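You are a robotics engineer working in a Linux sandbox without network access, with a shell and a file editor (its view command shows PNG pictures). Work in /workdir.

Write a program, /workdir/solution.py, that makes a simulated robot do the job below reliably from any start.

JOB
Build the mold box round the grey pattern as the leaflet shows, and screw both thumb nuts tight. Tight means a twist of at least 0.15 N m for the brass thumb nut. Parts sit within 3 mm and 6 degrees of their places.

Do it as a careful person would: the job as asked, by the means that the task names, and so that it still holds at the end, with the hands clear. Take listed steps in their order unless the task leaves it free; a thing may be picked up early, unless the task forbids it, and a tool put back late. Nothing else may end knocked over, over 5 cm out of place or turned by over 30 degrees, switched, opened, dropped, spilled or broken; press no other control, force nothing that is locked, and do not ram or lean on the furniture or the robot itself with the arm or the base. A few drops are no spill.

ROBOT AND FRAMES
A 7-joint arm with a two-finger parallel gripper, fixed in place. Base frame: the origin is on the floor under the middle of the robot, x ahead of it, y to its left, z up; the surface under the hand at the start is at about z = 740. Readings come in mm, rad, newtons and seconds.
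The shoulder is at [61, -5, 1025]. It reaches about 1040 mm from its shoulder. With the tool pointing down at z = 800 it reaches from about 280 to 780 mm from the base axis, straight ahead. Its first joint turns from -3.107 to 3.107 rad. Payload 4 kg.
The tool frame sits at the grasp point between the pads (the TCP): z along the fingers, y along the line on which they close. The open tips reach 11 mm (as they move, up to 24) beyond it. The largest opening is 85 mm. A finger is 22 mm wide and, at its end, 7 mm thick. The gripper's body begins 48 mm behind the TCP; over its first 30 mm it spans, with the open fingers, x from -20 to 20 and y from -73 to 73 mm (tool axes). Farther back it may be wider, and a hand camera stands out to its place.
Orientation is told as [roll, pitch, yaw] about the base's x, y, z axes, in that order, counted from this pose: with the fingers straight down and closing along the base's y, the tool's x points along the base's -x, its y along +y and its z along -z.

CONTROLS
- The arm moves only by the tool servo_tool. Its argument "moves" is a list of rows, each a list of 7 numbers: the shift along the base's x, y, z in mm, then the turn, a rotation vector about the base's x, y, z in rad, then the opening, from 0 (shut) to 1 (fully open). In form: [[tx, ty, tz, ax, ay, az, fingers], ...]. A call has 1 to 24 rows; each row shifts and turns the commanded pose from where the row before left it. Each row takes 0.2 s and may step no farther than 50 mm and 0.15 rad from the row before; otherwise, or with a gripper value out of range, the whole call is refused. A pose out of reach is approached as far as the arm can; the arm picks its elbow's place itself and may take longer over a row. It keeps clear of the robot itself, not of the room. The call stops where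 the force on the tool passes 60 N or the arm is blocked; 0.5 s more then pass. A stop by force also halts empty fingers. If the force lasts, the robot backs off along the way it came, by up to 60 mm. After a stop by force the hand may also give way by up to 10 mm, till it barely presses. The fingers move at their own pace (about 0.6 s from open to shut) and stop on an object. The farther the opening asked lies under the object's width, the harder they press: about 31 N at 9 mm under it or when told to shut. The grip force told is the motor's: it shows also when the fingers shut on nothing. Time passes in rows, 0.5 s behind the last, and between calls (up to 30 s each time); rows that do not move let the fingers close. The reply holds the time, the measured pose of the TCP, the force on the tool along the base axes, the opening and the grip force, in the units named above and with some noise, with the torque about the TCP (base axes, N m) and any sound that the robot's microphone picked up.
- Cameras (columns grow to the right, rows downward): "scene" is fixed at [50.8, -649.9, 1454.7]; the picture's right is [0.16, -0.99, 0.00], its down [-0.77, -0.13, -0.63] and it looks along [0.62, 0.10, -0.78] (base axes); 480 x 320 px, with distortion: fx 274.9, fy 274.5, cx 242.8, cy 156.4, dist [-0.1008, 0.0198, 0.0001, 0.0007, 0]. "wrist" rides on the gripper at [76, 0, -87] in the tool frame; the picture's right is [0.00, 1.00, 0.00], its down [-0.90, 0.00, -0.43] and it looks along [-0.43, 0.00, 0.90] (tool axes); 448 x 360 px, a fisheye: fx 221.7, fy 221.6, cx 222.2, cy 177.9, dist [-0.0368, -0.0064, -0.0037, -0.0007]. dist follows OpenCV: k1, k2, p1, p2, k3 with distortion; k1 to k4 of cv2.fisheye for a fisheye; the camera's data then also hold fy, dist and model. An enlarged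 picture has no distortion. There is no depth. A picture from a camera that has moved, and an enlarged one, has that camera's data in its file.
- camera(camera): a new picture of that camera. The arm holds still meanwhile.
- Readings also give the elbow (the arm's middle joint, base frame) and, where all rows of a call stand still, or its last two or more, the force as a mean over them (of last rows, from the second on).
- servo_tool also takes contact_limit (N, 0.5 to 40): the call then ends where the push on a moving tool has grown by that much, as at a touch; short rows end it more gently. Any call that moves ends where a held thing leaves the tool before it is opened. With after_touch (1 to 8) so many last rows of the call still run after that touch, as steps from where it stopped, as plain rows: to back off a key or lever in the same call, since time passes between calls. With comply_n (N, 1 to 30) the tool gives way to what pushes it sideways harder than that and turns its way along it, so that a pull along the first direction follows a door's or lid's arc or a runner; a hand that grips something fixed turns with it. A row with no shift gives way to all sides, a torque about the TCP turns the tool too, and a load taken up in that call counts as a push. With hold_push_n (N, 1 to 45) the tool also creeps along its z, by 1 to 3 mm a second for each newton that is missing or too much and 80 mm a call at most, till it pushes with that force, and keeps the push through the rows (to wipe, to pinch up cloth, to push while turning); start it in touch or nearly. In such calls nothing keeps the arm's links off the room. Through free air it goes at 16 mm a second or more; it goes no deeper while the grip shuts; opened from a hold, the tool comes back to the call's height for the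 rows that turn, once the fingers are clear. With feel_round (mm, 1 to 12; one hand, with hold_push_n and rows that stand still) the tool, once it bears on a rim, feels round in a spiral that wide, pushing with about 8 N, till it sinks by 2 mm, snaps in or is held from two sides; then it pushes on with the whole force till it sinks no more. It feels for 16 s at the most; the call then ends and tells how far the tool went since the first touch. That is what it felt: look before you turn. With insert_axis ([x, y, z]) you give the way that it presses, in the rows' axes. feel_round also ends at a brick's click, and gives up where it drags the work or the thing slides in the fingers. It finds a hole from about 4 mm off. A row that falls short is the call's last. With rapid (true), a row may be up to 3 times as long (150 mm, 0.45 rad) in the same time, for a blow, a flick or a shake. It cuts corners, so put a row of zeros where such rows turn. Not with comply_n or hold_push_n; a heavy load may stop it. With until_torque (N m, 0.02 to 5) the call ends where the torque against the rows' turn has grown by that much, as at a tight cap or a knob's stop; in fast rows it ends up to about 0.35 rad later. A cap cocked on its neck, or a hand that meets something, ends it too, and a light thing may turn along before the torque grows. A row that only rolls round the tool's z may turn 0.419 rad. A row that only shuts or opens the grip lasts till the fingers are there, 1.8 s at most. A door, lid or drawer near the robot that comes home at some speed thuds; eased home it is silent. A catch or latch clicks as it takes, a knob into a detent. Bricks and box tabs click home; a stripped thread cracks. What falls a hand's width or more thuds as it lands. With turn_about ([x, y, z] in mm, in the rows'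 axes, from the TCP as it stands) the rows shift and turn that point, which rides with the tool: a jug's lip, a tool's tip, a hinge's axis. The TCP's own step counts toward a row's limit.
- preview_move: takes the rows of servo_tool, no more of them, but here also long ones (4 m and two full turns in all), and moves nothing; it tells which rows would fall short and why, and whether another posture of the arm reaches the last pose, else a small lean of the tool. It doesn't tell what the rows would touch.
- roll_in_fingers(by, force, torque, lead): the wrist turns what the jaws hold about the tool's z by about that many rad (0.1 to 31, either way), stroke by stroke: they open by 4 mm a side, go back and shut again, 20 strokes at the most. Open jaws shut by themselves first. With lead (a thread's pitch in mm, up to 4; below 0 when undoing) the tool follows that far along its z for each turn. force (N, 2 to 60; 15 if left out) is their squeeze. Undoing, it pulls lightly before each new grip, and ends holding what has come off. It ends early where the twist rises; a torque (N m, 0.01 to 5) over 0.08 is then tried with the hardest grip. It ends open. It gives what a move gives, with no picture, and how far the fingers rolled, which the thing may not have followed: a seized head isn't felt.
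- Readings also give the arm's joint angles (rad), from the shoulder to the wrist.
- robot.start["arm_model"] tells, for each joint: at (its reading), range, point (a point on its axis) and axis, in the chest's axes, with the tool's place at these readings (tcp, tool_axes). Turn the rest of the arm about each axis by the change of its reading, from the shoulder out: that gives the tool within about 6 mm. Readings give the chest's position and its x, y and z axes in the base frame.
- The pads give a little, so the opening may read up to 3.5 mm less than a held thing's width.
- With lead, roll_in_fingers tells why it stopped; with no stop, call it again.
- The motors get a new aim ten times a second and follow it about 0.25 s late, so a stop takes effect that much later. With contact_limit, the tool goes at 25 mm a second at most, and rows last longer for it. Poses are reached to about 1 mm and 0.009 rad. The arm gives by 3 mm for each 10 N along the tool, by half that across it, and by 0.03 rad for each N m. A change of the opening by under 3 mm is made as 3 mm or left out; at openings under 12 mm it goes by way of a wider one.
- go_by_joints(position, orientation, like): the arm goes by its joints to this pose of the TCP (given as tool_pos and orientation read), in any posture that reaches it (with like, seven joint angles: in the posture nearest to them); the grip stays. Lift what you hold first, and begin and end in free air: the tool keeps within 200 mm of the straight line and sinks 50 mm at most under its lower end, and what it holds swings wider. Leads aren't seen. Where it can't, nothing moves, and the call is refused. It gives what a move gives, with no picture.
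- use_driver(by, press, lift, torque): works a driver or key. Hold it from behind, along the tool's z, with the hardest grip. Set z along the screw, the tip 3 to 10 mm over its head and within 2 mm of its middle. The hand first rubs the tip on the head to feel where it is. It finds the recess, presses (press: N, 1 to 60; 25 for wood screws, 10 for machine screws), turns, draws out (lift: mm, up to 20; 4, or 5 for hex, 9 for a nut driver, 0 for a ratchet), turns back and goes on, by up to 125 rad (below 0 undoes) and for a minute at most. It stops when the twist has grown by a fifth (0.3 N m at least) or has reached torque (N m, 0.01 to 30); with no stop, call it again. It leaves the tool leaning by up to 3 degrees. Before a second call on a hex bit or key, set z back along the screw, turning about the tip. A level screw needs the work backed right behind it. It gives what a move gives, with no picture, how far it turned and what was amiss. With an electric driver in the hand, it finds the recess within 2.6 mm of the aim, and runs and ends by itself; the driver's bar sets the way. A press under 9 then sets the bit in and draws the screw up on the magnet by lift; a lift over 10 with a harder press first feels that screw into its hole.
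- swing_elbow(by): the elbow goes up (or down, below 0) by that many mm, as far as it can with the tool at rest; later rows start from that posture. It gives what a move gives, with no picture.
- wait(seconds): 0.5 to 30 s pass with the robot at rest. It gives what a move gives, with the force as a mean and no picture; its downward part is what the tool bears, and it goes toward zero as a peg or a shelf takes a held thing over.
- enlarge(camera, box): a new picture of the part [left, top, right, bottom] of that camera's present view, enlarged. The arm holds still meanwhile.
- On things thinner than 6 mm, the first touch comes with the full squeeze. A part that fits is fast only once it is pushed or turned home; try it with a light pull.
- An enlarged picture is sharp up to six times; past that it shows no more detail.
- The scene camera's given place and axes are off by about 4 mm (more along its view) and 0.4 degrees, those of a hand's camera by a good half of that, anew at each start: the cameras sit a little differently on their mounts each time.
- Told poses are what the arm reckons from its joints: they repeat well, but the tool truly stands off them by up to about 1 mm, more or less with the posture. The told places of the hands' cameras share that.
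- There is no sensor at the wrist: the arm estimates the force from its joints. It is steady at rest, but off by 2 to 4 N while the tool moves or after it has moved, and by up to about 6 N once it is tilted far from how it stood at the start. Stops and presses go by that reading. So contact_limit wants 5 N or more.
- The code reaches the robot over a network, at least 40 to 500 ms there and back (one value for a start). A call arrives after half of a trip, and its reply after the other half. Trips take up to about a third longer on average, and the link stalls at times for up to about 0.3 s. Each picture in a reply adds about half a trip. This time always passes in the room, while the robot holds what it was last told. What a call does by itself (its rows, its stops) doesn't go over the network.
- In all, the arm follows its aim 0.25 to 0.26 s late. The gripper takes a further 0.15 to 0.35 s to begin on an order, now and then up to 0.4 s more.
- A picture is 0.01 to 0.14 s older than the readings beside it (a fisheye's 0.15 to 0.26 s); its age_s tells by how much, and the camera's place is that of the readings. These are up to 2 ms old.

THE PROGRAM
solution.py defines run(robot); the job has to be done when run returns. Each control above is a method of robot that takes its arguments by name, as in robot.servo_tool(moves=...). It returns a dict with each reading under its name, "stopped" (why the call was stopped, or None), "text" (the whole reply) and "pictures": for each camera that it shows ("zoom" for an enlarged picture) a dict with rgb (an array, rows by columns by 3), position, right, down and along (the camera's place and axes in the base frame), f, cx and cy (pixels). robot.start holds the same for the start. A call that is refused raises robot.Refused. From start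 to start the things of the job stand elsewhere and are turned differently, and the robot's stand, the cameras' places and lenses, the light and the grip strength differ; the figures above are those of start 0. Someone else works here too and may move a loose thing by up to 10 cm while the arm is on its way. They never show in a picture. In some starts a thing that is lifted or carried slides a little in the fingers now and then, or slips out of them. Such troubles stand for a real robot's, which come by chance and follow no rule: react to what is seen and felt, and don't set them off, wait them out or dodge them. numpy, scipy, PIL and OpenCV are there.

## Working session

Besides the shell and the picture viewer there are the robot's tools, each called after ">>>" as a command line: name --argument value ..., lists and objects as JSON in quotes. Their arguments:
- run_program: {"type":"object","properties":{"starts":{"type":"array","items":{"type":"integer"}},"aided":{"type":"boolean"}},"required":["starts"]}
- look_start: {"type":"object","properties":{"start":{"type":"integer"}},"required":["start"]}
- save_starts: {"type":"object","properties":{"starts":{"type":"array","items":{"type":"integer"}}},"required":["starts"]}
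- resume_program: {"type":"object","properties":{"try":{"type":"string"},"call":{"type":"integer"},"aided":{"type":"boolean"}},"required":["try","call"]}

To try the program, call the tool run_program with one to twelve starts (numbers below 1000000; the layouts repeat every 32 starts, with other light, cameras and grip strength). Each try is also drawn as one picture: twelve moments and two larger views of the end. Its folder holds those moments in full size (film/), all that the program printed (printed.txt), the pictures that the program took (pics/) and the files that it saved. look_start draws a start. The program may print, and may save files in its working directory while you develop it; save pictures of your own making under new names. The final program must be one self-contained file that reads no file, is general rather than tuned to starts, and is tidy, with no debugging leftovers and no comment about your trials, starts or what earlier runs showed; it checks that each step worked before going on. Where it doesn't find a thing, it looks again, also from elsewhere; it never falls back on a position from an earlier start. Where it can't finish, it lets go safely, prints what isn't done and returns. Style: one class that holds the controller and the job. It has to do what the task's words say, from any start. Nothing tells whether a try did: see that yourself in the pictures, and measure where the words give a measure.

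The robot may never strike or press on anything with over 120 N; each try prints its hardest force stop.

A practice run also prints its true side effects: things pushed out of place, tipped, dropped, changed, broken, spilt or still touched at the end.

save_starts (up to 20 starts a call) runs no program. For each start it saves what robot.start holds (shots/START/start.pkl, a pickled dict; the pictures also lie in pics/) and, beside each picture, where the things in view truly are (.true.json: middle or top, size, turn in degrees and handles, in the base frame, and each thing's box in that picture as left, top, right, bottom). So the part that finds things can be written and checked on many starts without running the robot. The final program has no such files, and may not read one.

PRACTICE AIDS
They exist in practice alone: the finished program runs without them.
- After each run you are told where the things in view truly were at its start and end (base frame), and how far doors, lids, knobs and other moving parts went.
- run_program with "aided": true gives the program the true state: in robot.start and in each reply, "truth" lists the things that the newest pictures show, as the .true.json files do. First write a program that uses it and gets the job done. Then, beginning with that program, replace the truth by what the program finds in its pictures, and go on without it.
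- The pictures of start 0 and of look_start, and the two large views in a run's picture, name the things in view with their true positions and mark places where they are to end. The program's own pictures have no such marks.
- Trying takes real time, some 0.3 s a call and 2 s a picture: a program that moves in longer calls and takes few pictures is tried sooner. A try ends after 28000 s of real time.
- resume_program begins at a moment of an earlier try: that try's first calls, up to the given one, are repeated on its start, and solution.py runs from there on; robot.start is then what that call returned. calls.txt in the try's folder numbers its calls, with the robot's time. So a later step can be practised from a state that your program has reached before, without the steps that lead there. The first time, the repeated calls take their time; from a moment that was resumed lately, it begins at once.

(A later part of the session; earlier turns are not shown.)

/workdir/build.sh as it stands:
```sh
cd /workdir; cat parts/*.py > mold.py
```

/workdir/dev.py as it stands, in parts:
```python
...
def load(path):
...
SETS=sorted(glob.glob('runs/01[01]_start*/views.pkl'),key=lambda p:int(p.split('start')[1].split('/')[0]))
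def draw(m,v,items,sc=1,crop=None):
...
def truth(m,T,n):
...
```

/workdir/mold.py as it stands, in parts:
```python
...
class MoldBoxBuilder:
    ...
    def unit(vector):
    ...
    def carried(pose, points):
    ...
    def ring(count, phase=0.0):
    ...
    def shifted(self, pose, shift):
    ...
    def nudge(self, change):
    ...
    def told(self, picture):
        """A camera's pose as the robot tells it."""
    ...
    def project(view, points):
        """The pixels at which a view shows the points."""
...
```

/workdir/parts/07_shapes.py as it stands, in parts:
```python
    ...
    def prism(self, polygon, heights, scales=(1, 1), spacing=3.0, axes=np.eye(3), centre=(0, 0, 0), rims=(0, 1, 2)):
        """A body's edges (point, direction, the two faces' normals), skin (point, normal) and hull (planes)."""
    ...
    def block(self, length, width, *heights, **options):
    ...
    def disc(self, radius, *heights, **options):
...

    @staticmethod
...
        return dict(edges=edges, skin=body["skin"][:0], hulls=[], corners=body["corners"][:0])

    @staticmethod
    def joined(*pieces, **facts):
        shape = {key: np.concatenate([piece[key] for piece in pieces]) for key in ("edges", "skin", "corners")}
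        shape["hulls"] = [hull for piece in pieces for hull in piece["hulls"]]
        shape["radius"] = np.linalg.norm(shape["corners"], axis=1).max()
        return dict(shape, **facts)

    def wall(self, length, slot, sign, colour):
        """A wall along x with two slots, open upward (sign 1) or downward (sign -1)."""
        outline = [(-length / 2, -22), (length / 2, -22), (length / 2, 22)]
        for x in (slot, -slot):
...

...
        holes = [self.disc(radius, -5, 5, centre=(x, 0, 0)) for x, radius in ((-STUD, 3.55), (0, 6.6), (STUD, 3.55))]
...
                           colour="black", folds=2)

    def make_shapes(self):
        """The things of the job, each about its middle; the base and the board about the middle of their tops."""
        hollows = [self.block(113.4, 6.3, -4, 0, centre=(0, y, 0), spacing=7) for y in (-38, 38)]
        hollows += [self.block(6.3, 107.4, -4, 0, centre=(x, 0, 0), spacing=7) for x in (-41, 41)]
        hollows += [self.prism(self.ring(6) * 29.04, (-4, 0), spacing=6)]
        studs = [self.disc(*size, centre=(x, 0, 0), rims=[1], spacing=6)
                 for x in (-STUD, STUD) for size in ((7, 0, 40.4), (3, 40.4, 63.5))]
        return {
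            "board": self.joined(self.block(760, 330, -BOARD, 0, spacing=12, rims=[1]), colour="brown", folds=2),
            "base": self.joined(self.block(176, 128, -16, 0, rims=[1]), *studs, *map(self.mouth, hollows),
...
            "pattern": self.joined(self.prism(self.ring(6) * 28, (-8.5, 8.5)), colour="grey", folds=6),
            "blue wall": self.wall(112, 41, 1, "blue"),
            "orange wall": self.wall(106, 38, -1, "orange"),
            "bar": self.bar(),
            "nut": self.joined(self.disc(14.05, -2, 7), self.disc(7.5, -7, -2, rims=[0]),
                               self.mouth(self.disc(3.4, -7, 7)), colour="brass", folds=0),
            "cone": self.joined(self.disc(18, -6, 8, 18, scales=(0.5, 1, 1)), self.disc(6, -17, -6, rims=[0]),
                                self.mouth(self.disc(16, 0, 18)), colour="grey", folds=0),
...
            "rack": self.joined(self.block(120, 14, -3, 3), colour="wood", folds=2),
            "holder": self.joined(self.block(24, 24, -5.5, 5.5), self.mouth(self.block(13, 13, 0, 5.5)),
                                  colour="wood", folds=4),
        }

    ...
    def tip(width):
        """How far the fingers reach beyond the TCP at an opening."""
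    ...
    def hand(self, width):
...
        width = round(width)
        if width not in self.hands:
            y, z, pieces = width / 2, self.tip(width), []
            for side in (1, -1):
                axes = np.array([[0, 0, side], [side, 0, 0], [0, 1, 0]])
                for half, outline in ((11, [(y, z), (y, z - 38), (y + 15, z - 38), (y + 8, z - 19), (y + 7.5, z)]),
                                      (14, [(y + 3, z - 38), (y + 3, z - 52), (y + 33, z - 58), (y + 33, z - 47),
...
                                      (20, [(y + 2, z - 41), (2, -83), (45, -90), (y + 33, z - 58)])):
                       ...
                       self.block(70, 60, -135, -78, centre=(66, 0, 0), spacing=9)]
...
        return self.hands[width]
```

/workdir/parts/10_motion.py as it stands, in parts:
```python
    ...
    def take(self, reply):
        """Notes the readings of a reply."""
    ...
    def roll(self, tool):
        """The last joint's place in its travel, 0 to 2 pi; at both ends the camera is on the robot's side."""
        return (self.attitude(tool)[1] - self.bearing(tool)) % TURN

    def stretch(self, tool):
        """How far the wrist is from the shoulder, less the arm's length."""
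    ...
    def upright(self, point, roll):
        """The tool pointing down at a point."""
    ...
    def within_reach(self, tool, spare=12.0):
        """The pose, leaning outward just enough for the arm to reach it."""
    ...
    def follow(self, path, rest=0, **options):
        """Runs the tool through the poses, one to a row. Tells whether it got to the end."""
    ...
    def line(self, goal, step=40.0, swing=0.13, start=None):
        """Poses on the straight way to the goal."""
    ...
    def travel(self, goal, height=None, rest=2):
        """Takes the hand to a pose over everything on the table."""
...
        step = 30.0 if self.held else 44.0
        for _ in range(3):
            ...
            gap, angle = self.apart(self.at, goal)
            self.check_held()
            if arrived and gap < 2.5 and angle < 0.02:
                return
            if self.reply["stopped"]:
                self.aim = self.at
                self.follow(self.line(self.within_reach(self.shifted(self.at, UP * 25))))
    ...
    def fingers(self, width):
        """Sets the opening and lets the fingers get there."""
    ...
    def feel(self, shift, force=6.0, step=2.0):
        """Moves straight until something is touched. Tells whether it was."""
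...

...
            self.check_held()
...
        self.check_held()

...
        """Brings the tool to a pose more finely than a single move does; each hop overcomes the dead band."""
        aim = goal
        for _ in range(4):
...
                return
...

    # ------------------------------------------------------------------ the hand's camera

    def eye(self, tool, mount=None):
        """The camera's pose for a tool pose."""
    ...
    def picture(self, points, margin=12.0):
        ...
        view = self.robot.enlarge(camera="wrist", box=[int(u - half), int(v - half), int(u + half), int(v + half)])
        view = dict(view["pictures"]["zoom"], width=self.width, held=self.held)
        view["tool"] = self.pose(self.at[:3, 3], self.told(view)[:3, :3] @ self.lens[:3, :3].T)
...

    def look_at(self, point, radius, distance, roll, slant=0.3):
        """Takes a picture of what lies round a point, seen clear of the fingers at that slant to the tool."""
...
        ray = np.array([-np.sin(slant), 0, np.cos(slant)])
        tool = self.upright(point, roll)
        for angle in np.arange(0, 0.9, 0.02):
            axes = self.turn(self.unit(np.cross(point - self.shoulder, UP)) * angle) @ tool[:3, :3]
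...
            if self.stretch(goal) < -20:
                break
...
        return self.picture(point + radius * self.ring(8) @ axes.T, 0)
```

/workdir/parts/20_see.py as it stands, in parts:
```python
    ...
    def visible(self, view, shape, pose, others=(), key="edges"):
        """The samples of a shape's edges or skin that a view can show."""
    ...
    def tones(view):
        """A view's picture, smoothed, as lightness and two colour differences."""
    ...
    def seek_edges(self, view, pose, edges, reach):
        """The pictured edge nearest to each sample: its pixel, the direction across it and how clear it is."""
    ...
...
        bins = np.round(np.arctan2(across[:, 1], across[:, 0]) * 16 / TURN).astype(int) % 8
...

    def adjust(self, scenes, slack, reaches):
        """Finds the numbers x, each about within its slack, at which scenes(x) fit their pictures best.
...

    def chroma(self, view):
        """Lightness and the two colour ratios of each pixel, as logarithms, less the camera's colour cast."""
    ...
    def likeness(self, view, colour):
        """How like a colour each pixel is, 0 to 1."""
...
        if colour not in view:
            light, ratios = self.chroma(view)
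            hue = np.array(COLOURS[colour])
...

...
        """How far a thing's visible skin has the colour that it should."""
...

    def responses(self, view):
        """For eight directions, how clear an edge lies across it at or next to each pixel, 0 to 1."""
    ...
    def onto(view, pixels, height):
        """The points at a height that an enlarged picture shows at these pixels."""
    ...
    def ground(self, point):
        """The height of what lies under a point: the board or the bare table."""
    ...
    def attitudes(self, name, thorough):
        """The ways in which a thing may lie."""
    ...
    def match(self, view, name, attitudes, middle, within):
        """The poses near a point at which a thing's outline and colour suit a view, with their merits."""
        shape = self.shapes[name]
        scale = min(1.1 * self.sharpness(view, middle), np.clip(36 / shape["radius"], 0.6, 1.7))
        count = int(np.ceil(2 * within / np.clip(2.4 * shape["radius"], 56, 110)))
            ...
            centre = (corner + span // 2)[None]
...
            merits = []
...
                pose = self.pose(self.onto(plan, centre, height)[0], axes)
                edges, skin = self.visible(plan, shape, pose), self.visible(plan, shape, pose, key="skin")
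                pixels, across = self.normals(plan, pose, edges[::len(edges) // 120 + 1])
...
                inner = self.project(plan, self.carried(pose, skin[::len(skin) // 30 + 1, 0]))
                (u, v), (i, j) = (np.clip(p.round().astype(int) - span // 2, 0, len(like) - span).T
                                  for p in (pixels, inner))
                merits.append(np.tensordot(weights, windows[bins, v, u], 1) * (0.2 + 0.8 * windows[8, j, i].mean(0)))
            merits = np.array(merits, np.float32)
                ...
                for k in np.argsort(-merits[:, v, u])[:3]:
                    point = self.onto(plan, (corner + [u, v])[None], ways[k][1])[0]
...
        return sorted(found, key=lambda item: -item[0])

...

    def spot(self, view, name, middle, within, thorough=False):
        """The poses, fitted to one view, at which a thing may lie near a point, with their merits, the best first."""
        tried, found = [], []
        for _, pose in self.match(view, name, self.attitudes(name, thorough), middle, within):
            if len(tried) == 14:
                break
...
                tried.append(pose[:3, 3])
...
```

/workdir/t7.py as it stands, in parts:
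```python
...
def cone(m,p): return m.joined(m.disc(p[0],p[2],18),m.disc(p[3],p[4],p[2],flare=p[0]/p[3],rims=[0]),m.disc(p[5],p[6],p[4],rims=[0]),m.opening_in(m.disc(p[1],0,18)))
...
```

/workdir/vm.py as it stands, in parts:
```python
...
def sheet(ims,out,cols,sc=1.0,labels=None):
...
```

View /tmp/a.png

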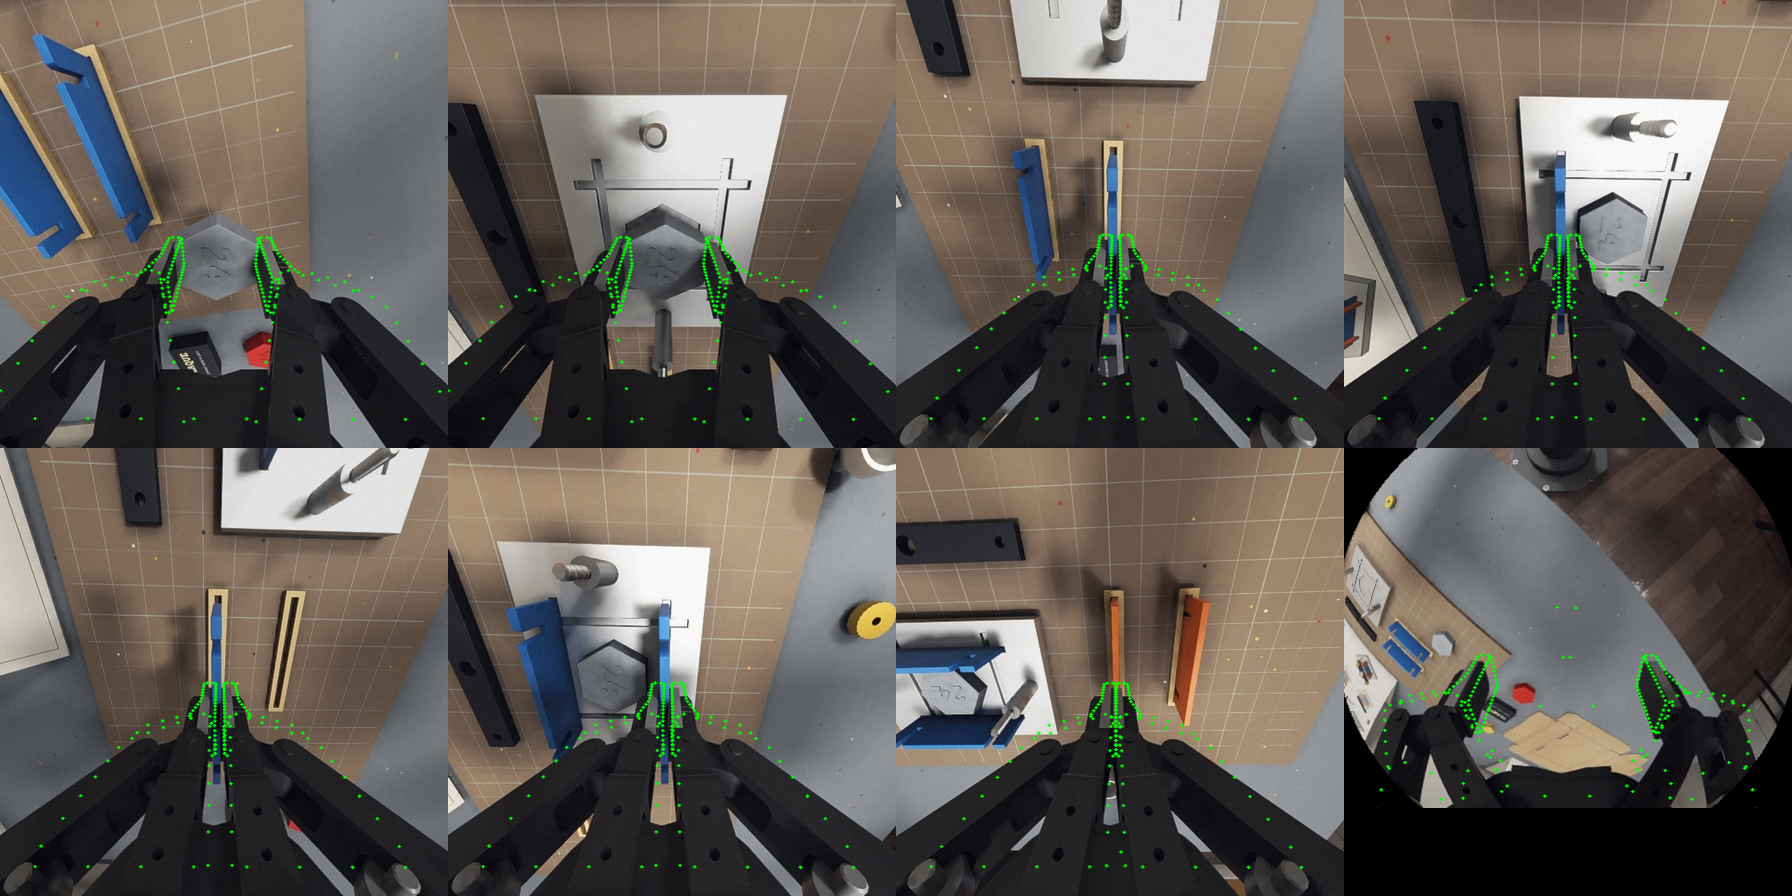

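```bash
cd /workdir
python - <<'E'
s=open('/workdir/parts/07_shapes.py').read()
a=s.index("    def wall("); b=s.index("    def make_shapes")
s=s[:a]+'''    def wall(self, length, slot, sign, colour):
        """A wall along x with two slots, open upward (sign 1) or downward (sign -1)."""
        outline = [(-length / 2, -22), (length / 2, -22), (length / 2, 22)]
        for x in (slot, -slot):
            side = [(4.65, 22), (3.15, 20.5), (3.15, -0.7)]
            outline += [(x + u, z) for u, z in side] + [(x - u, z) for u, z in side[::-1]]
        body = self.prism(outline + [(-length / 2, 22)], (-2.5, 2.5), spacing=2, axes=self.turn([sign * TURN / 4, 0, 0]))
        end = length / 2 - slot - 3.15
        filling = [self.block(length, 5, *sorted((-22 * sign, -0.7 * sign))), self.block(2 * slot - 6.3, 5, -22, 22)]
        filling += [self.block(end, 5, -22, 22, centre=(x * (length - end) / 2, 0, 0)) for x in (-1, 1)]
        return self.joined(dict(body, hulls=self.joined(*filling)["hulls"]), colour=colour, folds=2)

    def bar(self):
        """The clamp bar; its end holes can be seen through."""
        holes = [self.disc(radius, -5, 5, centre=(x, 0, 0)) for x, radius in ((-STUD, 3.55), (0, 6.6), (STUD, 3.55))]
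        filling = [self.block(170, 8.4, -5, 5, centre=(0, y, 0)) for y in (-7.8, 7.8)]
        filling += [self.block(length, 24, -5, 5, centre=(x, 0, 0)) for x, length in ((-80.3, 9.4), (0, 136.8), (80.3, 9.4))]
        body = dict(self.block(170, 24, -5, 5, spacing=4), hulls=self.joined(*filling)["hulls"])
        return self.joined(body, *map(self.mouth, holes), self.mouth(holes[0], -1), self.mouth(holes[2], -1),
                           colour="black", folds=2)

'''+s[b:]
s=s.replace('''    def mouth(body):
        """The upper rim of a body, as the mouth of a hole."""
        edges = body["edges"][body["edges"][:, 3, 2] > 0.9]
        edges[:, 2] *= -1
''','''    def mouth(body, end=1):
        """The upper (end 1) or lower (end -1) rim of a body, as the mouth of a hole."""
        edges = body["edges"][(end * body["edges"][:, 2:, 2] > 0.9).any(1)]
        edges[:, 2:, :2] *= -1
''')
s=s.replace("        holes = [self.disc(radius, -5, 5, centre=(x, 0, 0)) for x, radius in ((-STUD, 3.55), (0, 6.6), (STUD, 3.55))]\n        return {","        return {")
s=s.replace('''self.joined(self.block(170, 24, -5, 5, spacing=4), *map(self.mouth, holes), colour="black", folds=2),''','self.bar(),')
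s=s.replace('''*map(self.mouth, hollows),
                                colour="grey", folds=2),''','''*map(self.mouth, hollows),
                                colour=None, folds=2),''')
s=s.replace('''            self.hands[width] = self.joined(*pieces[:-1])
            self.hands[width]["bulk"] = self.joined(*pieces)["edges"][:, 0]
''','''            self.hands[width] = self.joined(*pieces)
''')
s=s.replace('''"""The gripper's shape at an opening, in the tool's frame."""''','''"""The gripper's shape at an opening, in the tool's frame; its last hull is the camera."""''')
s=s.replace('''(y + 33, z - 58), (y + 33, z - 44),
                                            (y + 15, z - 36)]),''','''(y + 33, z - 58), (y + 33, z - 47),
                                            (y + 15, z - 38)]),''')
s=s.replace('''            "rack":''','''            "leaflet": self.joined(self.block(900, 40, 0, 400, spacing=60, axes=self.turn([-0.5, 0, 0]))),
            "rack":''')
open('/workdir/parts/07_shapes.py','w').write(s)

s=open('/workdir/parts/20_see.py').read()
a=s.index("    def adjust("); b=s.index("    def chroma(")
s=s[:a]+'''    @staticmethod
    def sorted_by_direction(across):
        """Each edge sample's direction, as one of eight, and a weight that lets the rare directions count."""
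        bins = np.round(np.arctan2(across[:, 1], across[:, 0]) * 16 / TURN).astype(int) % 8
        weights = (np.bincount(bins)[bins] + 1).astype(np.float32) ** -0.4
        return bins, weights / weights.sum()

    def adjust(self, scenes, slack, reaches):
        """Finds the numbers x, each about within its slack, at which scenes(x) fit their pictures best.

        scenes(x) lists (view, shape, pose, what may hide it). Returns x and each scene's share of edges found."""
        x, slack = np.zeros(len(slack)), np.array(slack, float)
        for reach in reaches:
            samples = [self.visible(*scene) for scene in scenes(x)]
            if min(map(len, samples)) < 8:
                return x, np.zeros(len(samples))
            found = [self.seek_edges(view, pose, edges, reach) for (view, _, pose, _), edges in zip(scenes(x), samples)]

            def misses(y):
                return [((self.project(view, self.carried(pose, edges[:, 0])) - hit[0]) * hit[1]).sum(1)
                        for (view, _, pose, _), edges, hit in zip(scenes(y), samples, found)]

            trust = np.concatenate([hit[2] for hit in found])
            miss = np.concatenate(misses(x))
            slopes = np.array([np.concatenate(misses(x + step)) - miss for step in np.diag(slack) * 1e-3]).T * 1e3
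            change = np.zeros(len(x))
            for spread in np.geomspace(2 * reach, max(0.7, reach / 3), 6):
                weight = 0.5 * trust / (1 + ((miss + slopes @ change) / spread) ** 2) ** 2
                change = -np.linalg.solve((slopes.T * weight) @ slopes + np.eye(len(x)),
                                          (slopes.T * weight) @ miss + x / slack)
            x = x + change * slack
        scores = []
        for (view, _, pose, _), (_, across, trust, inside), miss in zip(scenes(x), found, misses(x)):
            weights = self.sorted_by_direction(across)[1]
            tolerance = max(1.2, 0.4 * self.sharpness(view, pose[:3, 3]))
            scores.append(weights @ (trust * np.exp(-(miss / tolerance) ** 2)) / max(weights @ inside, 0.6))
        return x, np.array(scores)

    @staticmethod
    def sharpness(view, point):
        """Pixels to a mm at a point."""
        return view["f"] / np.linalg.norm(point - view["eye"][:3, 3])

    def screens(self, view, name, pose):
        """What may hide a thing in a view: the hand, what it holds, and the things round about."""
        hand = self.hand(view["width"])
        screens = [(dict(hulls=hand["hulls"][:-1]), view["tool"], 1.5)]
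        if view["held"] and view["held"][0] != name:
            screens.append((self.shapes[view["held"][0]], view["tool"] @ view["held"][1], 2.0))
        for other, place in self.fixed_things():
            distance = np.linalg.norm((place - pose)[:2, 3])
            if (other != name or distance > 20) and distance < self.shapes[other]["radius"] + self.shapes[name]["radius"] + 40:
                screens.append((self.shapes[other], place, 0.2))
        return screens

    def fit(self, views, name, pose, slack, reach=2.0, axes=None):
        """A thing's pose, refined on views from within reach mm, and how well the worst view bears it out.

        The slack is for shifts along and turns about the axes, which are the thing's own unless given."""
        axes = pose[:3, :3] if axes is None else axes
        screens = [self.screens(view, name, pose) for view in views]

        def varied(x):
            return self.pose(pose[:3, 3] + axes @ x[:3], self.turn(axes @ x[3:6]) @ pose[:3, :3])

        def scenes(x):
            place = varied(x)
            offsets = x[6:].reshape(-1, 3) if len(views) > 1 else [0]
            return [(view, self.shapes[name], self.shifted(place, offset), screen)
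                    for view, offset, screen in zip(views, offsets, screens)]

        reach = np.clip(reach * self.sharpness(views[-1], pose[:3, 3]), 3, 16)
        x, scores = self.adjust(scenes, list(slack) + [0.3] * 3 * len(views) * (len(views) > 1),
                                np.geomspace(reach, 2, 4 + (reach > 8)))
        return varied(x), min(score * min(1.0, 0.2 + 1.2 * self.coloured(*scene)) for scene, score in zip(scenes(x), scores))

'''+s[b:]
s=s.replace('''        if colour not in view:
            light''','''        if colour is None:
            return np.ones(view["rgb"].shape[:2])
        if colour not in view:
            light''')
s=s.replace('''    def coloured(self, view, name, pose, others=()):
        """How far a thing's visible skin has the colour that it should."""
        shape = self.shapes[name]
''','''    def coloured(self, view, shape, pose, others):
        """How far a thing's visible skin has the colour that it should."""
''')
s=s.replace('''        sharpness = view["f"] / np.linalg.norm(middle - view["eye"][:3, 3])
        scale = min(1.1 * sharpness,''','''        scale = min(1.1 * self.sharpness(view, middle),''')
s=s.replace('''            floor = self.ground(self.onto(plan, centre, middle[2])[0])
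            heights, merits = [floor - (shape["corners"] @ axes[2]).min() for axes in attitudes], []
            for axes, height in zip(attitudes, heights):
''','''            here = self.onto(plan, centre, middle[2])[0]
            floors = {self.ground(here + aside) for aside in self.ring(4) * (span / scale / 2 + 20) * (count == 1)}
            ways = [(axes, floor - (shape["corners"] @ axes[2]).min()) for floor in floors for axes in attitudes]
            merits = []
            for axes, height in ways:
''')
s=s.replace('''                bins = np.round(np.arctan2(across[:, 1], across[:, 0]) * 16 / TURN).astype(int) % 8
                weights = np.bincount(bins)[bins].astype(np.float32) ** -0.4
''','''                bins, weights = self.sorted_by_direction(across)
''')
s=s.replace("np.tensordot(weights / weights.sum(), windows[bins, v, u], 1)\n                              * (0.2","np.tensordot(weights, windows[bins, v, u], 1) * (0.2")
s=s.replace("heights[k])[0]\n                    found.append((merits[k, v, u], self.pose(point, attitudes[k])))","ways[k][1])[0]\n                    found.append((merits[k, v, u], self.pose(point, ways[k][0])))")
a=s.index("    def merit(")
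s=s[:a]+'''    def slack(self, name):
        """How far a thing at rest may be off a rough pose."""
        return [3, 3, 3, 0.12, 0.12, 0.08] if name in ("nut", "cone", "pattern") else [3, 3, 0.7, 0.02, 0.01, 0.05]

    def spot(self, view, name, middle, within, thorough=False):
        """The poses, fitted to one view, at which a thing may lie near a point, with their merits, the best first."""
        tried, found = [], []
        for _, pose in self.match(view, name, self.attitudes(name, thorough), middle, within):
            if len(tried) == 14:
                break
            if self.vacant(name, pose) and sum(np.linalg.norm(pose[:3, 3] - p) < 12 for p in tried) < 3 + 7 * thorough:
                tried.append(pose[:3, 3])
                found.append(self.fit([view], name, pose, self.slack(name)))
        return sorted(found, key=lambda item: -item[1])
'''
open('/workdir/parts/20_see.py','w').write(s)

s=open('/workdir/parts/10_motion.py').read()
s=s.replace("at both ends the camera faces away from the robot","at both ends the camera is on the robot's side")
a=s.index("    def align("); b=s.index("    # ------------------------------------------------------------------ the hand's camera")
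s=s[:a]+'''    def move(self, goal, step=20.0, rest=2):
        """Moves straight to a pose through free air."""
        if not self.follow(self.line(goal, step), rest):
            self.check_held()
            raise RuntimeError("the hand was stopped on its way")
        self.check_held()

    def align(self, goal):
        """Brings the tool to a pose more finely than a single move does; each hop overcomes the dead band."""
        aim = goal
        for _ in range(4):
            self.move(self.pose(aim[:3, 3] + UP * 2.5, self.turn(UP * 0.02) @ aim[:3, :3]), rest=0)
            self.move(aim)
            shift, turn = (goal - self.at)[:3, 3], Rotation.from_matrix(goal[:3, :3] @ self.at[:3, :3].T).as_rotvec()
            if np.linalg.norm(shift[:2]) < 0.25 and abs(turn[2]) < 0.003:
                return
            aim = self.pose(aim[:3, 3] + 0.8 * shift, self.turn(0.8 * turn) @ aim[:3, :3])

'''+s[b:]
s=s.replace('''width=self.width)''','''width=self.width, held=self.held)''')
a=s.index("    def look_at(")
s=s[:a]+'''    def look_at(self, point, radius, distance, roll, slant=0.3):
        """Takes a picture of what lies round a point, seen clear of the fingers at that slant to the tool."""
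        height = self.table + (CARRY if self.held else CLEAR)
        ray = np.array([-np.sin(slant), 0, np.cos(slant)])
        tool = self.upright(point, roll)
        for angle in np.arange(0, 0.9, 0.02):
            axes = self.turn(self.unit(np.cross(point - self.shoulder, UP)) * angle) @ tool[:3, :3]
            least = (height - point[2] + axes[2] @ self.lens[:3, 3]) / max(-axes[2] @ ray, 0.3)
            goal = self.pose(point - axes @ (self.lens[:3, 3] + ray * max(distance, least)), axes)
            if self.stretch(goal) < -20:
                break
        self.travel(goal, height)
        return self.picture(point + radius * self.ring(8) @ axes.T, 0)
'''
s=s.replace('''            if arrived and gap < 2.5 and angle < 0.02:
                return
            self.check_held()
''','''            self.check_held()
            if arrived and gap < 2.5 and angle < 0.02:
                return
''')
s=s.replace("height = self.table + CARRY if height is None else height","height = self.table + (CARRY if self.held else CLEAR) if height is None else height")
s=s.replace("        self.travel(goal, height)\n        return self.picture","        self.travel(goal)\n        return self.picture")
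open('/workdir/parts/10_motion.py','w').write(s)
E
cat > parts/00_head.py <<'E'
"""Builds the mold box of the leaflet: pattern, blue walls, orange walls, clamp bar, thumb nuts, pouring cone.

Things are found by fitting their known shapes to the edges in the hand camera's pictures.
Lengths are in mm and angles in rad; a pose is a 4 x 4 matrix in the robot's base frame.
"""
from itertools import product

import cv2
import numpy as np
from scipy.spatial import ConvexHull
from scipy.spatial.transform import Rotation

TURN = 2 * np.pi
UP = np.array([0.0, 0.0, 1.0])
DOWN = np.diag([-1.0, 1.0, -1.0])      # the tool's axes at orientation [0, 0, 0]

TABLE = 740.0                          # the table's height, until it has been felt
BOARD = 9.0                            # the project board's thickness
STUD = 72.0                            # the studs' distance from the base's middle
SHARP = 0.8                            # faces whose normals agree less than this meet in a visible edge
CLEAR = 130.0                          # height over the table at which the empty hand clears everything
CARRY = 160.0                          # the same with a part in it
THREAD = 6.6                           # how far a nut screws down from where it first rests on its stud
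TWIST = 0.25                           # N m to which the nuts are tightened

# The logarithms of red over green and of green over blue.
COLOURS = {"grey": (0.01, 0.01), "black": (-0.01, -0.12), "brown": (0.15, 0.15), "wood": (0.14, 0.33),
           "blue": (-0.53, -0.43), "orange": (0.55, 0.58), "brass": (0.17, 0.65)}

# The parts in the leaflet's order. seats: x, y, z and heading of the part's middle, from the middle of the base's top.
# entry: how far over its seat it first meets anything. width: between the fingers. waist: where it is gripped,
# over its middle. depths: how far the fingertips may go past the waist, the best first.
PARTS = {
    "pattern": dict(seats=[(0, 0, 4.5, 0)], entry=4, width=48.5, waist=2.5, depths=(4.5, 2.5, 0.5)),
    "blue wall": dict(seats=[(0, y, 18, 0) for y in (38, -38)], entry=4, width=5, waist=14, depths=(10, 6)),
    "orange wall": dict(seats=[(x, 0, 18, TURN / 4) for x in (41, -41)], entry=44, width=5, waist=14, depths=(6, 4)),
    "bar": dict(seats=[(0, 0, 45.4, 0)], entry=23.6, width=24, waist=0, depths=(3.5, 2.5, 1.5, 0.5, -0.5, -1.5)),
    "nut": dict(seats=[(x, 0, 57.4 + THREAD, 0) for x in (STUD, -STUD)], entry=7, width=28, waist=2.5, depths=(6, 4, 2)),
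    "cone": dict(seats=[(0, 0, 56.4, 0)], entry=12, width=36, waist=13, depths=(7, 5, 3)),
}


class MoldBoxBuilder:
    def __init__(self, robot):
        self.robot = robot
        self.take(robot.start)
        self.aim = self.at                 # the commanded pose
        self.opening = min(1.0, self.width / 85.0)
        arm = robot.start["arm_model"]
        joints = np.array(arm["point"])
        self.shoulder = np.array(robot.start["chest position"]) + [*joints[0, :2], joints[1, 2]]
        self.arm_length = np.linalg.norm(joints[3] - joints[1]) + np.linalg.norm(joints[5] - joints[3])
        self.hand_length = np.linalg.norm(arm["tcp"] - joints[5])
        self.lens = np.linalg.inv(self.at) @ self.told(robot.start["pictures"]["wrist"])
        self.mount = np.zeros(6)           # how the hand's camera sits off its told place
        self.cast = np.zeros(2)            # its colour cast
        self.hands = {}
        self.shapes = self.make_shapes()
        self.table = TABLE
        self.board = self.base = None
        self.fixtures = []                 # name and pose of the racks and the holder
        self.loose = {name: [] for name in PARTS}    # the poses at which parts seem to lie, the likeliest first
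        self.built = {}                    # (name, seat number): the part's pose on the base
        self.held = None                   # name and pose in the tool's frame
        self.tight = set()
E
cat > parts/30_find.py <<'E'

    # ------------------------------------------------------------------ what stands where

    def fixed_things(self):
        """Name and pose of the base, what is built on it, and the racks."""
        if self.base is None:
            return []
        return [("base", self.base)] + [(name, self.base @ seat) for (name, _), seat in self.built.items()] + self.fixtures

    def missing(self, name):
        """The numbers of the seats that still wait for such a part."""
        return [k for k in range(len(PARTS[name]["seats"])) if (name, k) not in self.built]

    def obstacles(self, but=None):
        """Name and pose of all that stands on the table, except the loose part at a pose."""
        things = self.fixed_things()
        for name, poses in self.loose.items():
            count = len(self.missing(name)) - bool(self.held and self.held[0] == name)
            things += [(name, pose) for pose in poses[:count]
                       if but is None or np.linalg.norm((pose - but)[:2, 3]) > 18]
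        away = self.board[:3, 1] * np.sign(self.board[:3, 1] @ (self.board[:3, 3] - self.shoulder))
        behind = self.pose(self.board[:3, 3] + away * 200, np.c_[np.cross(away, UP), away, UP])
        return things + [("leaflet", behind)]

    def gap(self, shape, pose, things):
        """About how far a shape stands clear of things, up to 15 mm."""
        least = 15.0
        for name, place in things:
            for a, at_a, b, at_b in ((shape, pose, self.shapes[name], place), (self.shapes[name], place, shape, pose)):
                local = self.carried(np.linalg.inv(at_b) @ at_a, a["edges"][:, 0])
                local = local[((local > b["corners"].min(0) - least) & (local < b["corners"].max(0) + least)).all(1)]
                for planes in b["hulls"] if len(local) else ():
                    least = min(least, (local @ planes[:, :3].T + planes[:, 3]).max(1).min())
        return least

    def vacant(self, name, pose):
        """Whether a loose thing at this pose would not be inside the base or a part that is built in."""
        if name not in PARTS or self.base is None:
            return True
        x, y, _ = abs((pose[:3, 3] - self.base[:3, 3]) @ self.base[:3, :3])
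        return x > 92 or y > 68 or pose[2, 3] > self.base[2, 3] + 2 and all(
            np.linalg.norm((pose - place)[:3, 3]) > 10 for _, place in self.fixed_things())

    def near_roll(self, rolls):
        """Of these places of the last joint, the one that is soonest reached."""
        return min(rolls, key=lambda roll: abs(roll - np.pi - self.reply["joint angles"][6]))

    def vivid_spot(self):
        """The place within reach where the first pictures show the most small, strongly coloured things."""
        grid = np.c_[(np.indices((240, 240)).T.reshape(-1, 2) - 120) * 7.0 + self.shoulder[:2],
                     np.full(240 * 240, self.table + 25)]
        reachable = abs(np.linalg.norm((grid - self.shoulder)[:, :2], axis=1) - 600) < 150
        votes = 0
        for picture in self.robot.start["pictures"].values():
            view = dict(picture, eye=self.told(picture))
            light, ratios = self.chroma(view)
            ratios = ratios.astype(np.float32)
            vivid = (np.linalg.norm(ratios - cv2.GaussianBlur(ratios, (0, 0), 14), axis=2) > 0.25) & (light > 4.2)
            ahead = self.unit(grid - view["eye"][:3, 3]) @ view["eye"][:3, 2] > 0.4
            pixels = np.where((ahead & reachable)[:, None], self.project(view, grid), -9).astype(np.float32)
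            votes = votes + cv2.remap(vivid.astype(np.float32), pixels.reshape(240, 240, 2), None, cv2.INTER_LINEAR)
        votes = cv2.GaussianBlur(votes, (0, 0), 22).ravel() * reachable
        return grid[votes.argmax()] if votes.any() else np.r_[self.at[:2, 3], self.table]

    def find_base(self, around):
        """Looks for the base from high up: round a place, and then to either side of it."""
        out = self.unit((around - self.shoulder) * [1, 1, 0])
        for swing in (0, 0, 0.4, -0.4, 0.8, -0.8, 1.2, -1.2):
            point = np.r_[(self.shoulder + self.turn(UP * swing) @ out * 600)[:2], self.table + 25]
            roll = self.near_roll([TURN / 4, TURN * 3 / 4])
            view = self.look_at(point if around is None else around, 300, 420, roll, 0.14)
            found = self.spot(view, "base", point if around is None else around, 270)
            if found and found[0][1] > 0.5:
                pose = found[0][0]
                if self.base is not None and pose[:3, 0] @ self.base[:3, 0] < 0:
                    pose = pose @ self.nudge([0, 0, 0, 0, 0, np.pi])
                heading = np.arctan2(pose[1, 0], pose[0, 0])
                self.base = self.pose([*pose[:2, 3], self.table + BOARD + 16], self.turn(UP * heading))
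                return
            around = None
        raise RuntimeError("the base is nowhere to be seen")

    def calibrate(self):
        """Finds the base, how the camera sits on the hand, its colour cast and, by a touch, the table's height."""
        self.find_base(self.vivid_spot() if self.base is None else self.base[:3, 3])
        rolls = np.array([1, 2, 3]) * TURN / 4
        rolls = rolls if self.near_roll(rolls[::2]) < np.pi else rolls[::-1]
        views = [self.look_at(self.base[:3, 3], 115, 250, roll) for roll in rolls]
        singles = [self.fit([view], "base", self.base, [8, 8, 4, 0.01, 0.01, 0.05], 8)[0] for view in views]
        rough = self.pose(np.mean(singles, 0)[:3, 3], self.base[:3, :3])
        screens = [self.screens(view, "base", rough) for view in views]

        def solve(pose, height_slack):
            def scenes(x):
                return [(dict(view, eye=self.eye(view["tool"], x[6:])), self.shapes["base"], pose @ self.nudge(x[:6]), hide)
                        for view, hide in zip(views, screens)]

            x, scores = self.adjust(scenes, [5, 5, height_slack, 0.002, 0.002, 0.05, 3, 3, 4, 0.005, 0.005, 0.005],
                                    (12, 8, 5, 3, 2, 2))
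            if scores.min() < 0.6:
                raise RuntimeError("the pictures of the base do not agree")
            self.base, self.mount = pose @ self.nudge(x[:6]), x[6:]

        solve(rough, 5)
        heading = np.arctan2(self.base[1, 0], self.base[0, 0])
        tools = [self.pose(self.base[:3, 3] + UP * (self.tip(0) + 8), self.turn(UP * (heading + k * np.pi)) @ DOWN)
                 for k in range(2)]
        self.opening = 0.0
        self.travel(self.within_reach(min(tools, key=lambda tool: abs(self.roll(tool) - np.pi))))
        if not self.feel(-UP * 24, step=1.5):
            raise RuntimeError("the base was not felt")
        height = self.at[2, 3] - self.tip(0) + 4
        self.move(self.within_reach(self.shifted(self.aim, UP * 80)), 40, 0)
        self.opening = 1.0
        solve(self.shifted(self.base, UP * (height - self.base[2, 3])), 0.05)
        self.table = height - 16 - BOARD
        beside = self.carried(self.base, np.concatenate([self.ring(90) * [120, 95, 0] * k for k in (1, 1.1)]) - UP * 16)
        self.cast = self.cast + np.median(np.concatenate([
            self.sampled(view, self.chroma(view)[1], beside) for view in views]), 0) - COLOURS["brown"]

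    def sampled(self, view, values, points):
        """A picture's values at those of the points that it shows."""
        pixels = self.project(view, points)
        u, v = pixels[((pixels > 0) & (pixels < np.array(values.shape[1::-1]) - 1)).all(1)].round().astype(int).T
        return values[v, u]

    def find_board(self, views):
        """Fits the board's rectangle to the brown in the views, and then to its edges."""
        cells = (np.indices((260, 260)).T.reshape(-1, 2) - 130) * 5.0
        grid = np.c_[cells + self.base[:2, 3], np.full(len(cells), self.table + BOARD)]
        brown = 0
        for view in views:
            like = self.likeness(view, "brown") - self.likeness(view, "grey")
            pixels = self.project(view, grid).astype(np.float32).reshape(260, 260, 2)
            brown = brown + cv2.remap(like.astype(np.float32), pixels, None, cv2.INTER_LINEAR)
        ways = []
        for degrees in range(180):
            turned = cv2.warpAffine(np.clip(brown, -0.3, 0.3), cv2.getRotationMatrix2D((130, 130), degrees, 1), (260, 260))
            sums = cv2.blur(turned, (153, 67), borderType=cv2.BORDER_CONSTANT)
            ways.append((sums.max(), degrees, sums.argmax()))
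        _, degrees, cell = max(ways)
        axes = self.turn(UP * np.radians(degrees))
        rough = self.pose(np.r_[self.base[:2, 3], self.table + BOARD] + axes[:, :2] @ cells[cell], axes)
        x, _ = self.adjust(lambda x: [(view, self.shapes["board"], rough @ self.nudge([*x[:2], 0, 0, 0, x[2]]), ())
                                      for view in views], [10, 10, 0.03], (16, 12, 8, 4, 2))
        self.board = rough @ self.nudge([*x[:2], 0, 0, 0, x[2]])

    def survey(self, names, shift=0.0):
        """Looks over the whole working area and lists where these parts seem to lie."""
        middle = self.base[:3, 3] if self.board is None else self.board[:3, 3]
        out = self.unit((middle - self.shoulder) * [1, 1, 0])
        roll = self.near_roll([TURN / 4, TURN * 3 / 4]) + shift
        points = [np.r_[middle[:2], self.table + 12] + out * (x - 30 * (self.board is not None)) + np.cross(UP, out) * y
                  for x, y in ((-170, -240), (-170, 0), (-170, 240), (70, 240), (70, 0), (70, -240))]
        views = [self.look_at(point, 180, 370, roll, 0.14) for point in points]
        first = self.board is None
        if first:
            self.find_board(views)
        for name in names:
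            self.loose[name] = self.distinct(name, [item for view, point in zip(views, points)
                                                    for item in self.spot(view, name, point, 200)])
        if first:
            holders = [item for view, point in zip(views, points) for item in self.spot(view, "holder", point, 200)]
            self.fixtures += [("holder", pose) for pose in self.distinct("holder", holders)[:1]]
            self.fixtures += [("rack", self.shifted(pose, -UP * 19))
                              for name in ("blue wall", "orange wall") for pose in self.loose[name][:2]]

    def distinct(self, name, found):
        """The likely ones of the fitted poses, the best first, each thing only once."""
        kept = []
        for pose, merit in sorted(found, key=lambda item: -item[1]):
            if merit > 0.35 and len(kept) < 5 and self.gap(self.shapes[name], pose, [(name, other) for other in kept]) > (
                    14 if "wall" in name else -2) and all(np.linalg.norm((pose - other)[:2, 3]) > 20 for other in kept):
                kept.append(pose)
        return kept

    def close_look(self, name, pose, other_than=None):
        """A picture of a part from nearby and from the side."""
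        rolls = np.arange(0.8, TURN - 0.7, 0.2)
        sideways = [self.upright(pose[:3, 3], roll)[:3, 0] for roll in rolls]
        good = [roll for roll, side in zip(rolls, sideways) if ("wall" not in name or abs(side @ pose[:3, 0]) < 0.5)
                and (other_than is None or side @ other_than["tool"][:3, 0] < 0.2)]
        return self.look_at(pose[:3, 3], self.shapes[name]["radius"] + 42, 215, self.near_roll(good or rolls), 0.42)

    def best_fit(self, views, name, seeds):
        return max((self.fit(views, name, seed, self.slack(name), 3) for seed in seeds), key=lambda item: item[1])

    def examine(self, name, guess):
        """The pose of the part that lies about at the guess, from two close pictures, and those; or None."""
        views = [self.close_look(name, guess)]
        seeds = self.spot(views[0], name, guess[:3, 3], 27, True)[:4]
        if not seeds or seeds[0][1] < 0.35:
            return None
        views.append(self.close_look(name, seeds[0][0], views[0]))
        seeds += self.spot(views[1], name, seeds[0][0][:3, 3], 27, True)[:4]
        pose, merit = self.best_fit(views, name, [seed for seed, _ in seeds])
        return (pose, views) if merit > 0.5 else None

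    def find(self, name):
        """The pose of a loose part of this kind, and the pictures that show it."""
        for shift in (None, 0.0, 0.7, -0.7):
            if shift is not None:
                self.survey([other for other in PARTS if self.missing(other)], shift)
            for looks in range(5):
                if not self.loose[name]:
                    break
                guess = self.loose[name].pop(0)
                seen = self.examine(name, guess)
                if seen:
                    self.note(name, seen[0])
                    return seen
                if looks == 0:
                    middle = np.r_[guess[:2, 3], self.table + 12]
                    view = self.look_at(middle, 150 + self.shapes[name]["radius"], 340, self.near_roll([2, 4.3]), 0.14)
                    self.loose[name][:0] = self.distinct(name, self.spot(view, name, middle, 140))[:2]
        raise RuntimeError(f"the {name} is nowhere to be seen")

    def note(self, name, pose):
        """Notes that a part lies at a pose, and so nothing else does."""
        for other, poses in self.loose.items():
            poses[:] = [place for place in poses if np.linalg.norm((place - pose)[:2, 3]) > 22]
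        self.loose[name].insert(0, pose)

    def along_its_number(self, pose, views):
        """The pattern's pose, turned by sixths so that its x runs along the number on it."""
        cells = (np.indices((100, 100)).T.reshape(-1, 2) - 49.5) * 0.42
        spread = 0
        for view in views:
            pixels = self.project(view, self.carried(pose, np.c_[cells, np.full(len(cells), 8.5)]))
            face = cv2.remap(self.tones(view)[..., 0], pixels.astype(np.float32).reshape(100, 100, 2), None, cv2.INTER_LINEAR)
            relief = abs(face - cv2.GaussianBlur(face, (0, 0), 2)).ravel() * (np.hypot(*cells.T) < 20)
            spread = spread + (relief > np.percentile(relief, 94)) @ (cells @ self.ring(6)[:3, :2].T) ** 2
        return pose @ self.nudge([0, 0, 0, 0, 0, spread.argmax() * TURN / 6])
E
python - <<'E'
s=open('/workdir/parts/20_see.py').read()
a=s.index("        pixels = self.project(view, self.carried(pose, self.visible(view, shape, pose, others, \"skin\")"); b=s.index("    def responses(")
s=s[:a]+'''        skin = self.carried(pose, self.visible(view, shape, pose, others, "skin")[:, 0])
        likes = self.sampled(view, self.likeness(view, shape["colour"]), skin)
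        return likes.mean() if len(likes) else 0.0

'''+s[b:]
open('/workdir/parts/20_see.py','w').write(s)
E
sh build.sh; cat >> dev.py <<'E'
_ready=ready
def ready(p):
    m,V,T=_ready(p)
    for v in V: v['held']=None
    m.base=truth(m,T,'base')[0][0]
    return m,V,T
E
cat > t9.py <<'E'
from dev import *
if sys.argv[1]=='0':
  for s in range(16):
    S=pickle.load(open(f'shots/{s}/start.pkl','rb')); m=MoldBoxBuilder(types.SimpleNamespace(start=S))
    import json
    T=sum([ (lambda j:j if isinstance(j,list) else sum([x for x in j.values() if isinstance(x,list)],[]))(json.load(open(f))) for f in glob.glob(f'shots/{s}/pics/*.true.json')],[])
    B=[t['centre'] for t in T if isinstance(t,dict) and 'mold base' in t.get('name','')]
    print(s,int(np.linalg.norm((m.vivid_spot()-B[0])[:2])) if B else m.vivid_spot(),end=' | ')
  print()
for p in SETS[int(sys.argv[1])::2]:
    m,V,T=ready(p); ov=[v for v in V if v['name']=='over']; tb=m.board; m.board=None
    it=iter(ov); m.look_at=lambda *a:next(it); t=time.time()
    m.survey(list(PARTS)); line=p.split('/')[1][4:].ljust(8)+'board %.1f %.3f'%(np.linalg.norm((m.board-tb)[:3,3]),m.board[:3,0]@tb[:3,1])
    for name in PARTS:
        G=[P for P,_ in truth(m,T,name)]; d=lambda P:min(np.linalg.norm((P-g)[:2,3]) for g in G)
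        line+=' | '+name[:4]+' '+' '.join('%d'%d(P) if d(P)<30 else '-' for P in m.loose[name])
    h=[(P[:3,3]-m.board[:3,3])@m.board[:3,:3] for n,P in m.fixtures if n=='holder']
    print(line,h,'%.0fs'%(time.time()-t)); line='      '
    for name in PARTS:
        vs=[v for v in V if v['name']==name.split()[0]]; G=truth(m,T,name)
        for k in range(0,len(vs),2):
            if len(vs)<2: continue
            g,tilt=G[k//2]; pair=vs[k:k+2]; seeds=sum([m.spot(v,name,g[:3,3]+[6,-5,0],27,True)[:4] for v in pair],[])
            Q,q=m.best_fit(pair,name,[s for s,_ in seeds]); line+=' | %s t%d -> %d t%.1f d%.1f dz%.1f'%(name[:4],tilt,q*100,np.degrees(np.arccos(Q[2,2])),np.linalg.norm((Q-g)[:2,3]),(Q-g)[2,3])
            if name=='pattern': line+=' txt %.2f'%(m.along_its_number(Q,pair)[:3,0]@g[:3,0])
    print(line,flush=True)
E
export OMP_NUM_THREADS=1; python t9.py 0 > /tmp/o1 2>&1 & python t9.py 1 > /tmp/o2 2>&1; wait; cat /tmp/o1 /tmp/o2
```

```text
0 203 | 1 233 | 2 163 | 3 1186 | 4 1191 | 5 212 | 6 209 | 7 188 | 8 202 | 9 196 | 10 204 | 11 308 | 12 188 | 13 220 | 14 185 | 15 183 | 
start0  board 0.8 0.001 | patt 4 - - - - | blue 1 1 | oran 0 1 - - | bar 0 - | nut 0 2 - - - | cone 0 - - - - [array([-149.83,  115.29,    5.43])] 36s
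       | patt t19 -> 81 t19.1 d0.7 dz-2.9 txt 0.95 | nut t0 -> 86 t0.5 d0.4 dz0.8 | nut t0 -> 87 t0.2 d0.3 dz1.1 | cone t0 -> 95 t0.1 d0.6 dz1.0
start2  board 1.0 -0.000 | patt 1 - - - - | blue 1 1 | oran 0 0 - | bar 1 20 - | nut 1 3 - - - | cone 0 - - - - [array([-267.96,   94.5 ,    5.53])] 37s
       | patt t0 -> 70 t0.2 d1.9 dz-1.6 txt 1.00 | nut t0 -> 84 t0.4 d0.8 dz1.2 | nut t54 -> 87 t53.7 d1.1 dz1.7 | cone t66 -> 86 t65.7 d0.4 dz1.7
start7  board 1.0 0.002 | patt 0 - - - - | blue 2 1 | oran 2 5 - | bar 0 27 - - - | nut 0 2 - - - | cone 0 - - - - [array([-149.07,  114.63,    5.42])] 38s
       | patt t0 -> 83 t0.9 d0.8 dz-1.3 txt 1.00 | nut t0 -> 77 t0.2 d0.3 dz1.6 | nut t14 -> 88 t13.8 d0.5 dz0.7 | cone t65 -> 93 t65.4 d0.2 dz1.5
start11 board 0.4 -0.000 | patt 1 - - - - | blue 0 1 | oran 0 6 - - | bar 0 25 | nut 0 1 - - | cone 0 - - - - [array([-149.95,  115.24,    5.42])] 35s
       | patt t0 -> 77 t1.2 d1.1 dz-1.1 txt -1.00 | nut t0 -> 77 t0.4 d0.9 dz1.0 | nut t49 -> 90 t48.7 d0.3 dz2.5 | cone t0 -> 95 t0.1 d0.4 dz1.2
start37 board 1.0 0.001 | patt 1 - - - - | blue 1 2 | oran 2 0 - - | bar 1 | nut 0 1 - - - | cone 0 - - - - [array([-149.55,  115.02,    5.42])] 37s
       | patt t0 -> 75 t1.0 d0.9 dz-1.3 txt -1.00 | nut t0 -> 87 t0.3 d0.6 dz1.7 | nut t0 -> 86 t0.3 d0.3 dz1.1 | cone t0 -> 97 t0.1 d0.7 dz1.4
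start1  board 0.6 0.000 | patt 1 - - - - | blue 1 0 | oran - 0 0 | bar 1 21 22 - - | nut 0 2 - - - | cone 0 - - - - [array([-150.82,  115.09,    5.4 ])] 38s
       | patt t0 -> 85 t0.8 d1.6 dz-1.4 txt 1.00 | nut t0 -> 85 t0.7 d0.4 dz1.1 | nut t0 -> 80 t0.2 d0.4 dz1.0 | cone t0 -> 97 t0.3 d0.8 dz1.3
start3  board 0.5 -0.001 | patt 1 - - - - | blue 0 3 | oran 0 0 - | bar 1 - - | nut 0 0 - - - | cone 0 - - - 28 [array([-290.14,   15.74,    5.53])] 37s
       | patt t0 -> 69 t0.5 d0.2 dz-1.6 txt -1.00 | nut t0 -> 79 t0.2 d1.1 dz1.4 | nut t0 -> 86 t0.5 d0.8 dz1.2 | cone t0 -> 97 t0.4 d1.0 dz1.1
start8  board 0.5 0.001 | patt 3 - - - - | blue 0 1 | oran 1 3 - | bar 0 - | nut 1 1 - - - | cone 1 - - - - [array([-150.54,  114.7 ,    5.4 ])] 37s
       | patt t0 -> 83 t0.4 d1.5 dz-1.4 txt 1.00 | nut t0 -> 81 t0.2 d0.5 dz0.8 | nut t90 -> 79 t90.0 d0.6 dz1.2 | cone t0 -> 97 t0.1 d0.4 dz1.6
start36 board 0.2 0.000 | patt 0 - - - | blue 0 0 | oran 0 0 - | bar 0 | nut 0 2 - - - | cone 0 - - - - [array([-290.42,   67.04,    5.56])] 36s
       | patt t0 -> 76 t0.7 d0.7 dz-1.0 txt 1.00 | nut t0 -> 87 t0.6 d0.4 dz1.2 | nut t0 -> 80 t0.6 d0.4 dz1.0 | cone t0 -> 97 t0.2 d0.4 dz1.5
start38 board 0.6 0.000 | patt 0 - - - - | blue 0 0 | oran 0 1 - | bar 0 | nut 2 1 - - - | cone 1 - - - - [array([-266.79,  119.57,    5.56])] 34s
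       | patt t0 -> 79 t0.8 d0.6 dz-1.4 txt -1.00 | nut t0 -> 79 t0.3 d0.5 dz1.1 | nut t0 -> 77 t0.7 d0.5 dz0.9 | cone t0 -> 97 t0.1 d0.7 dz1.3
```

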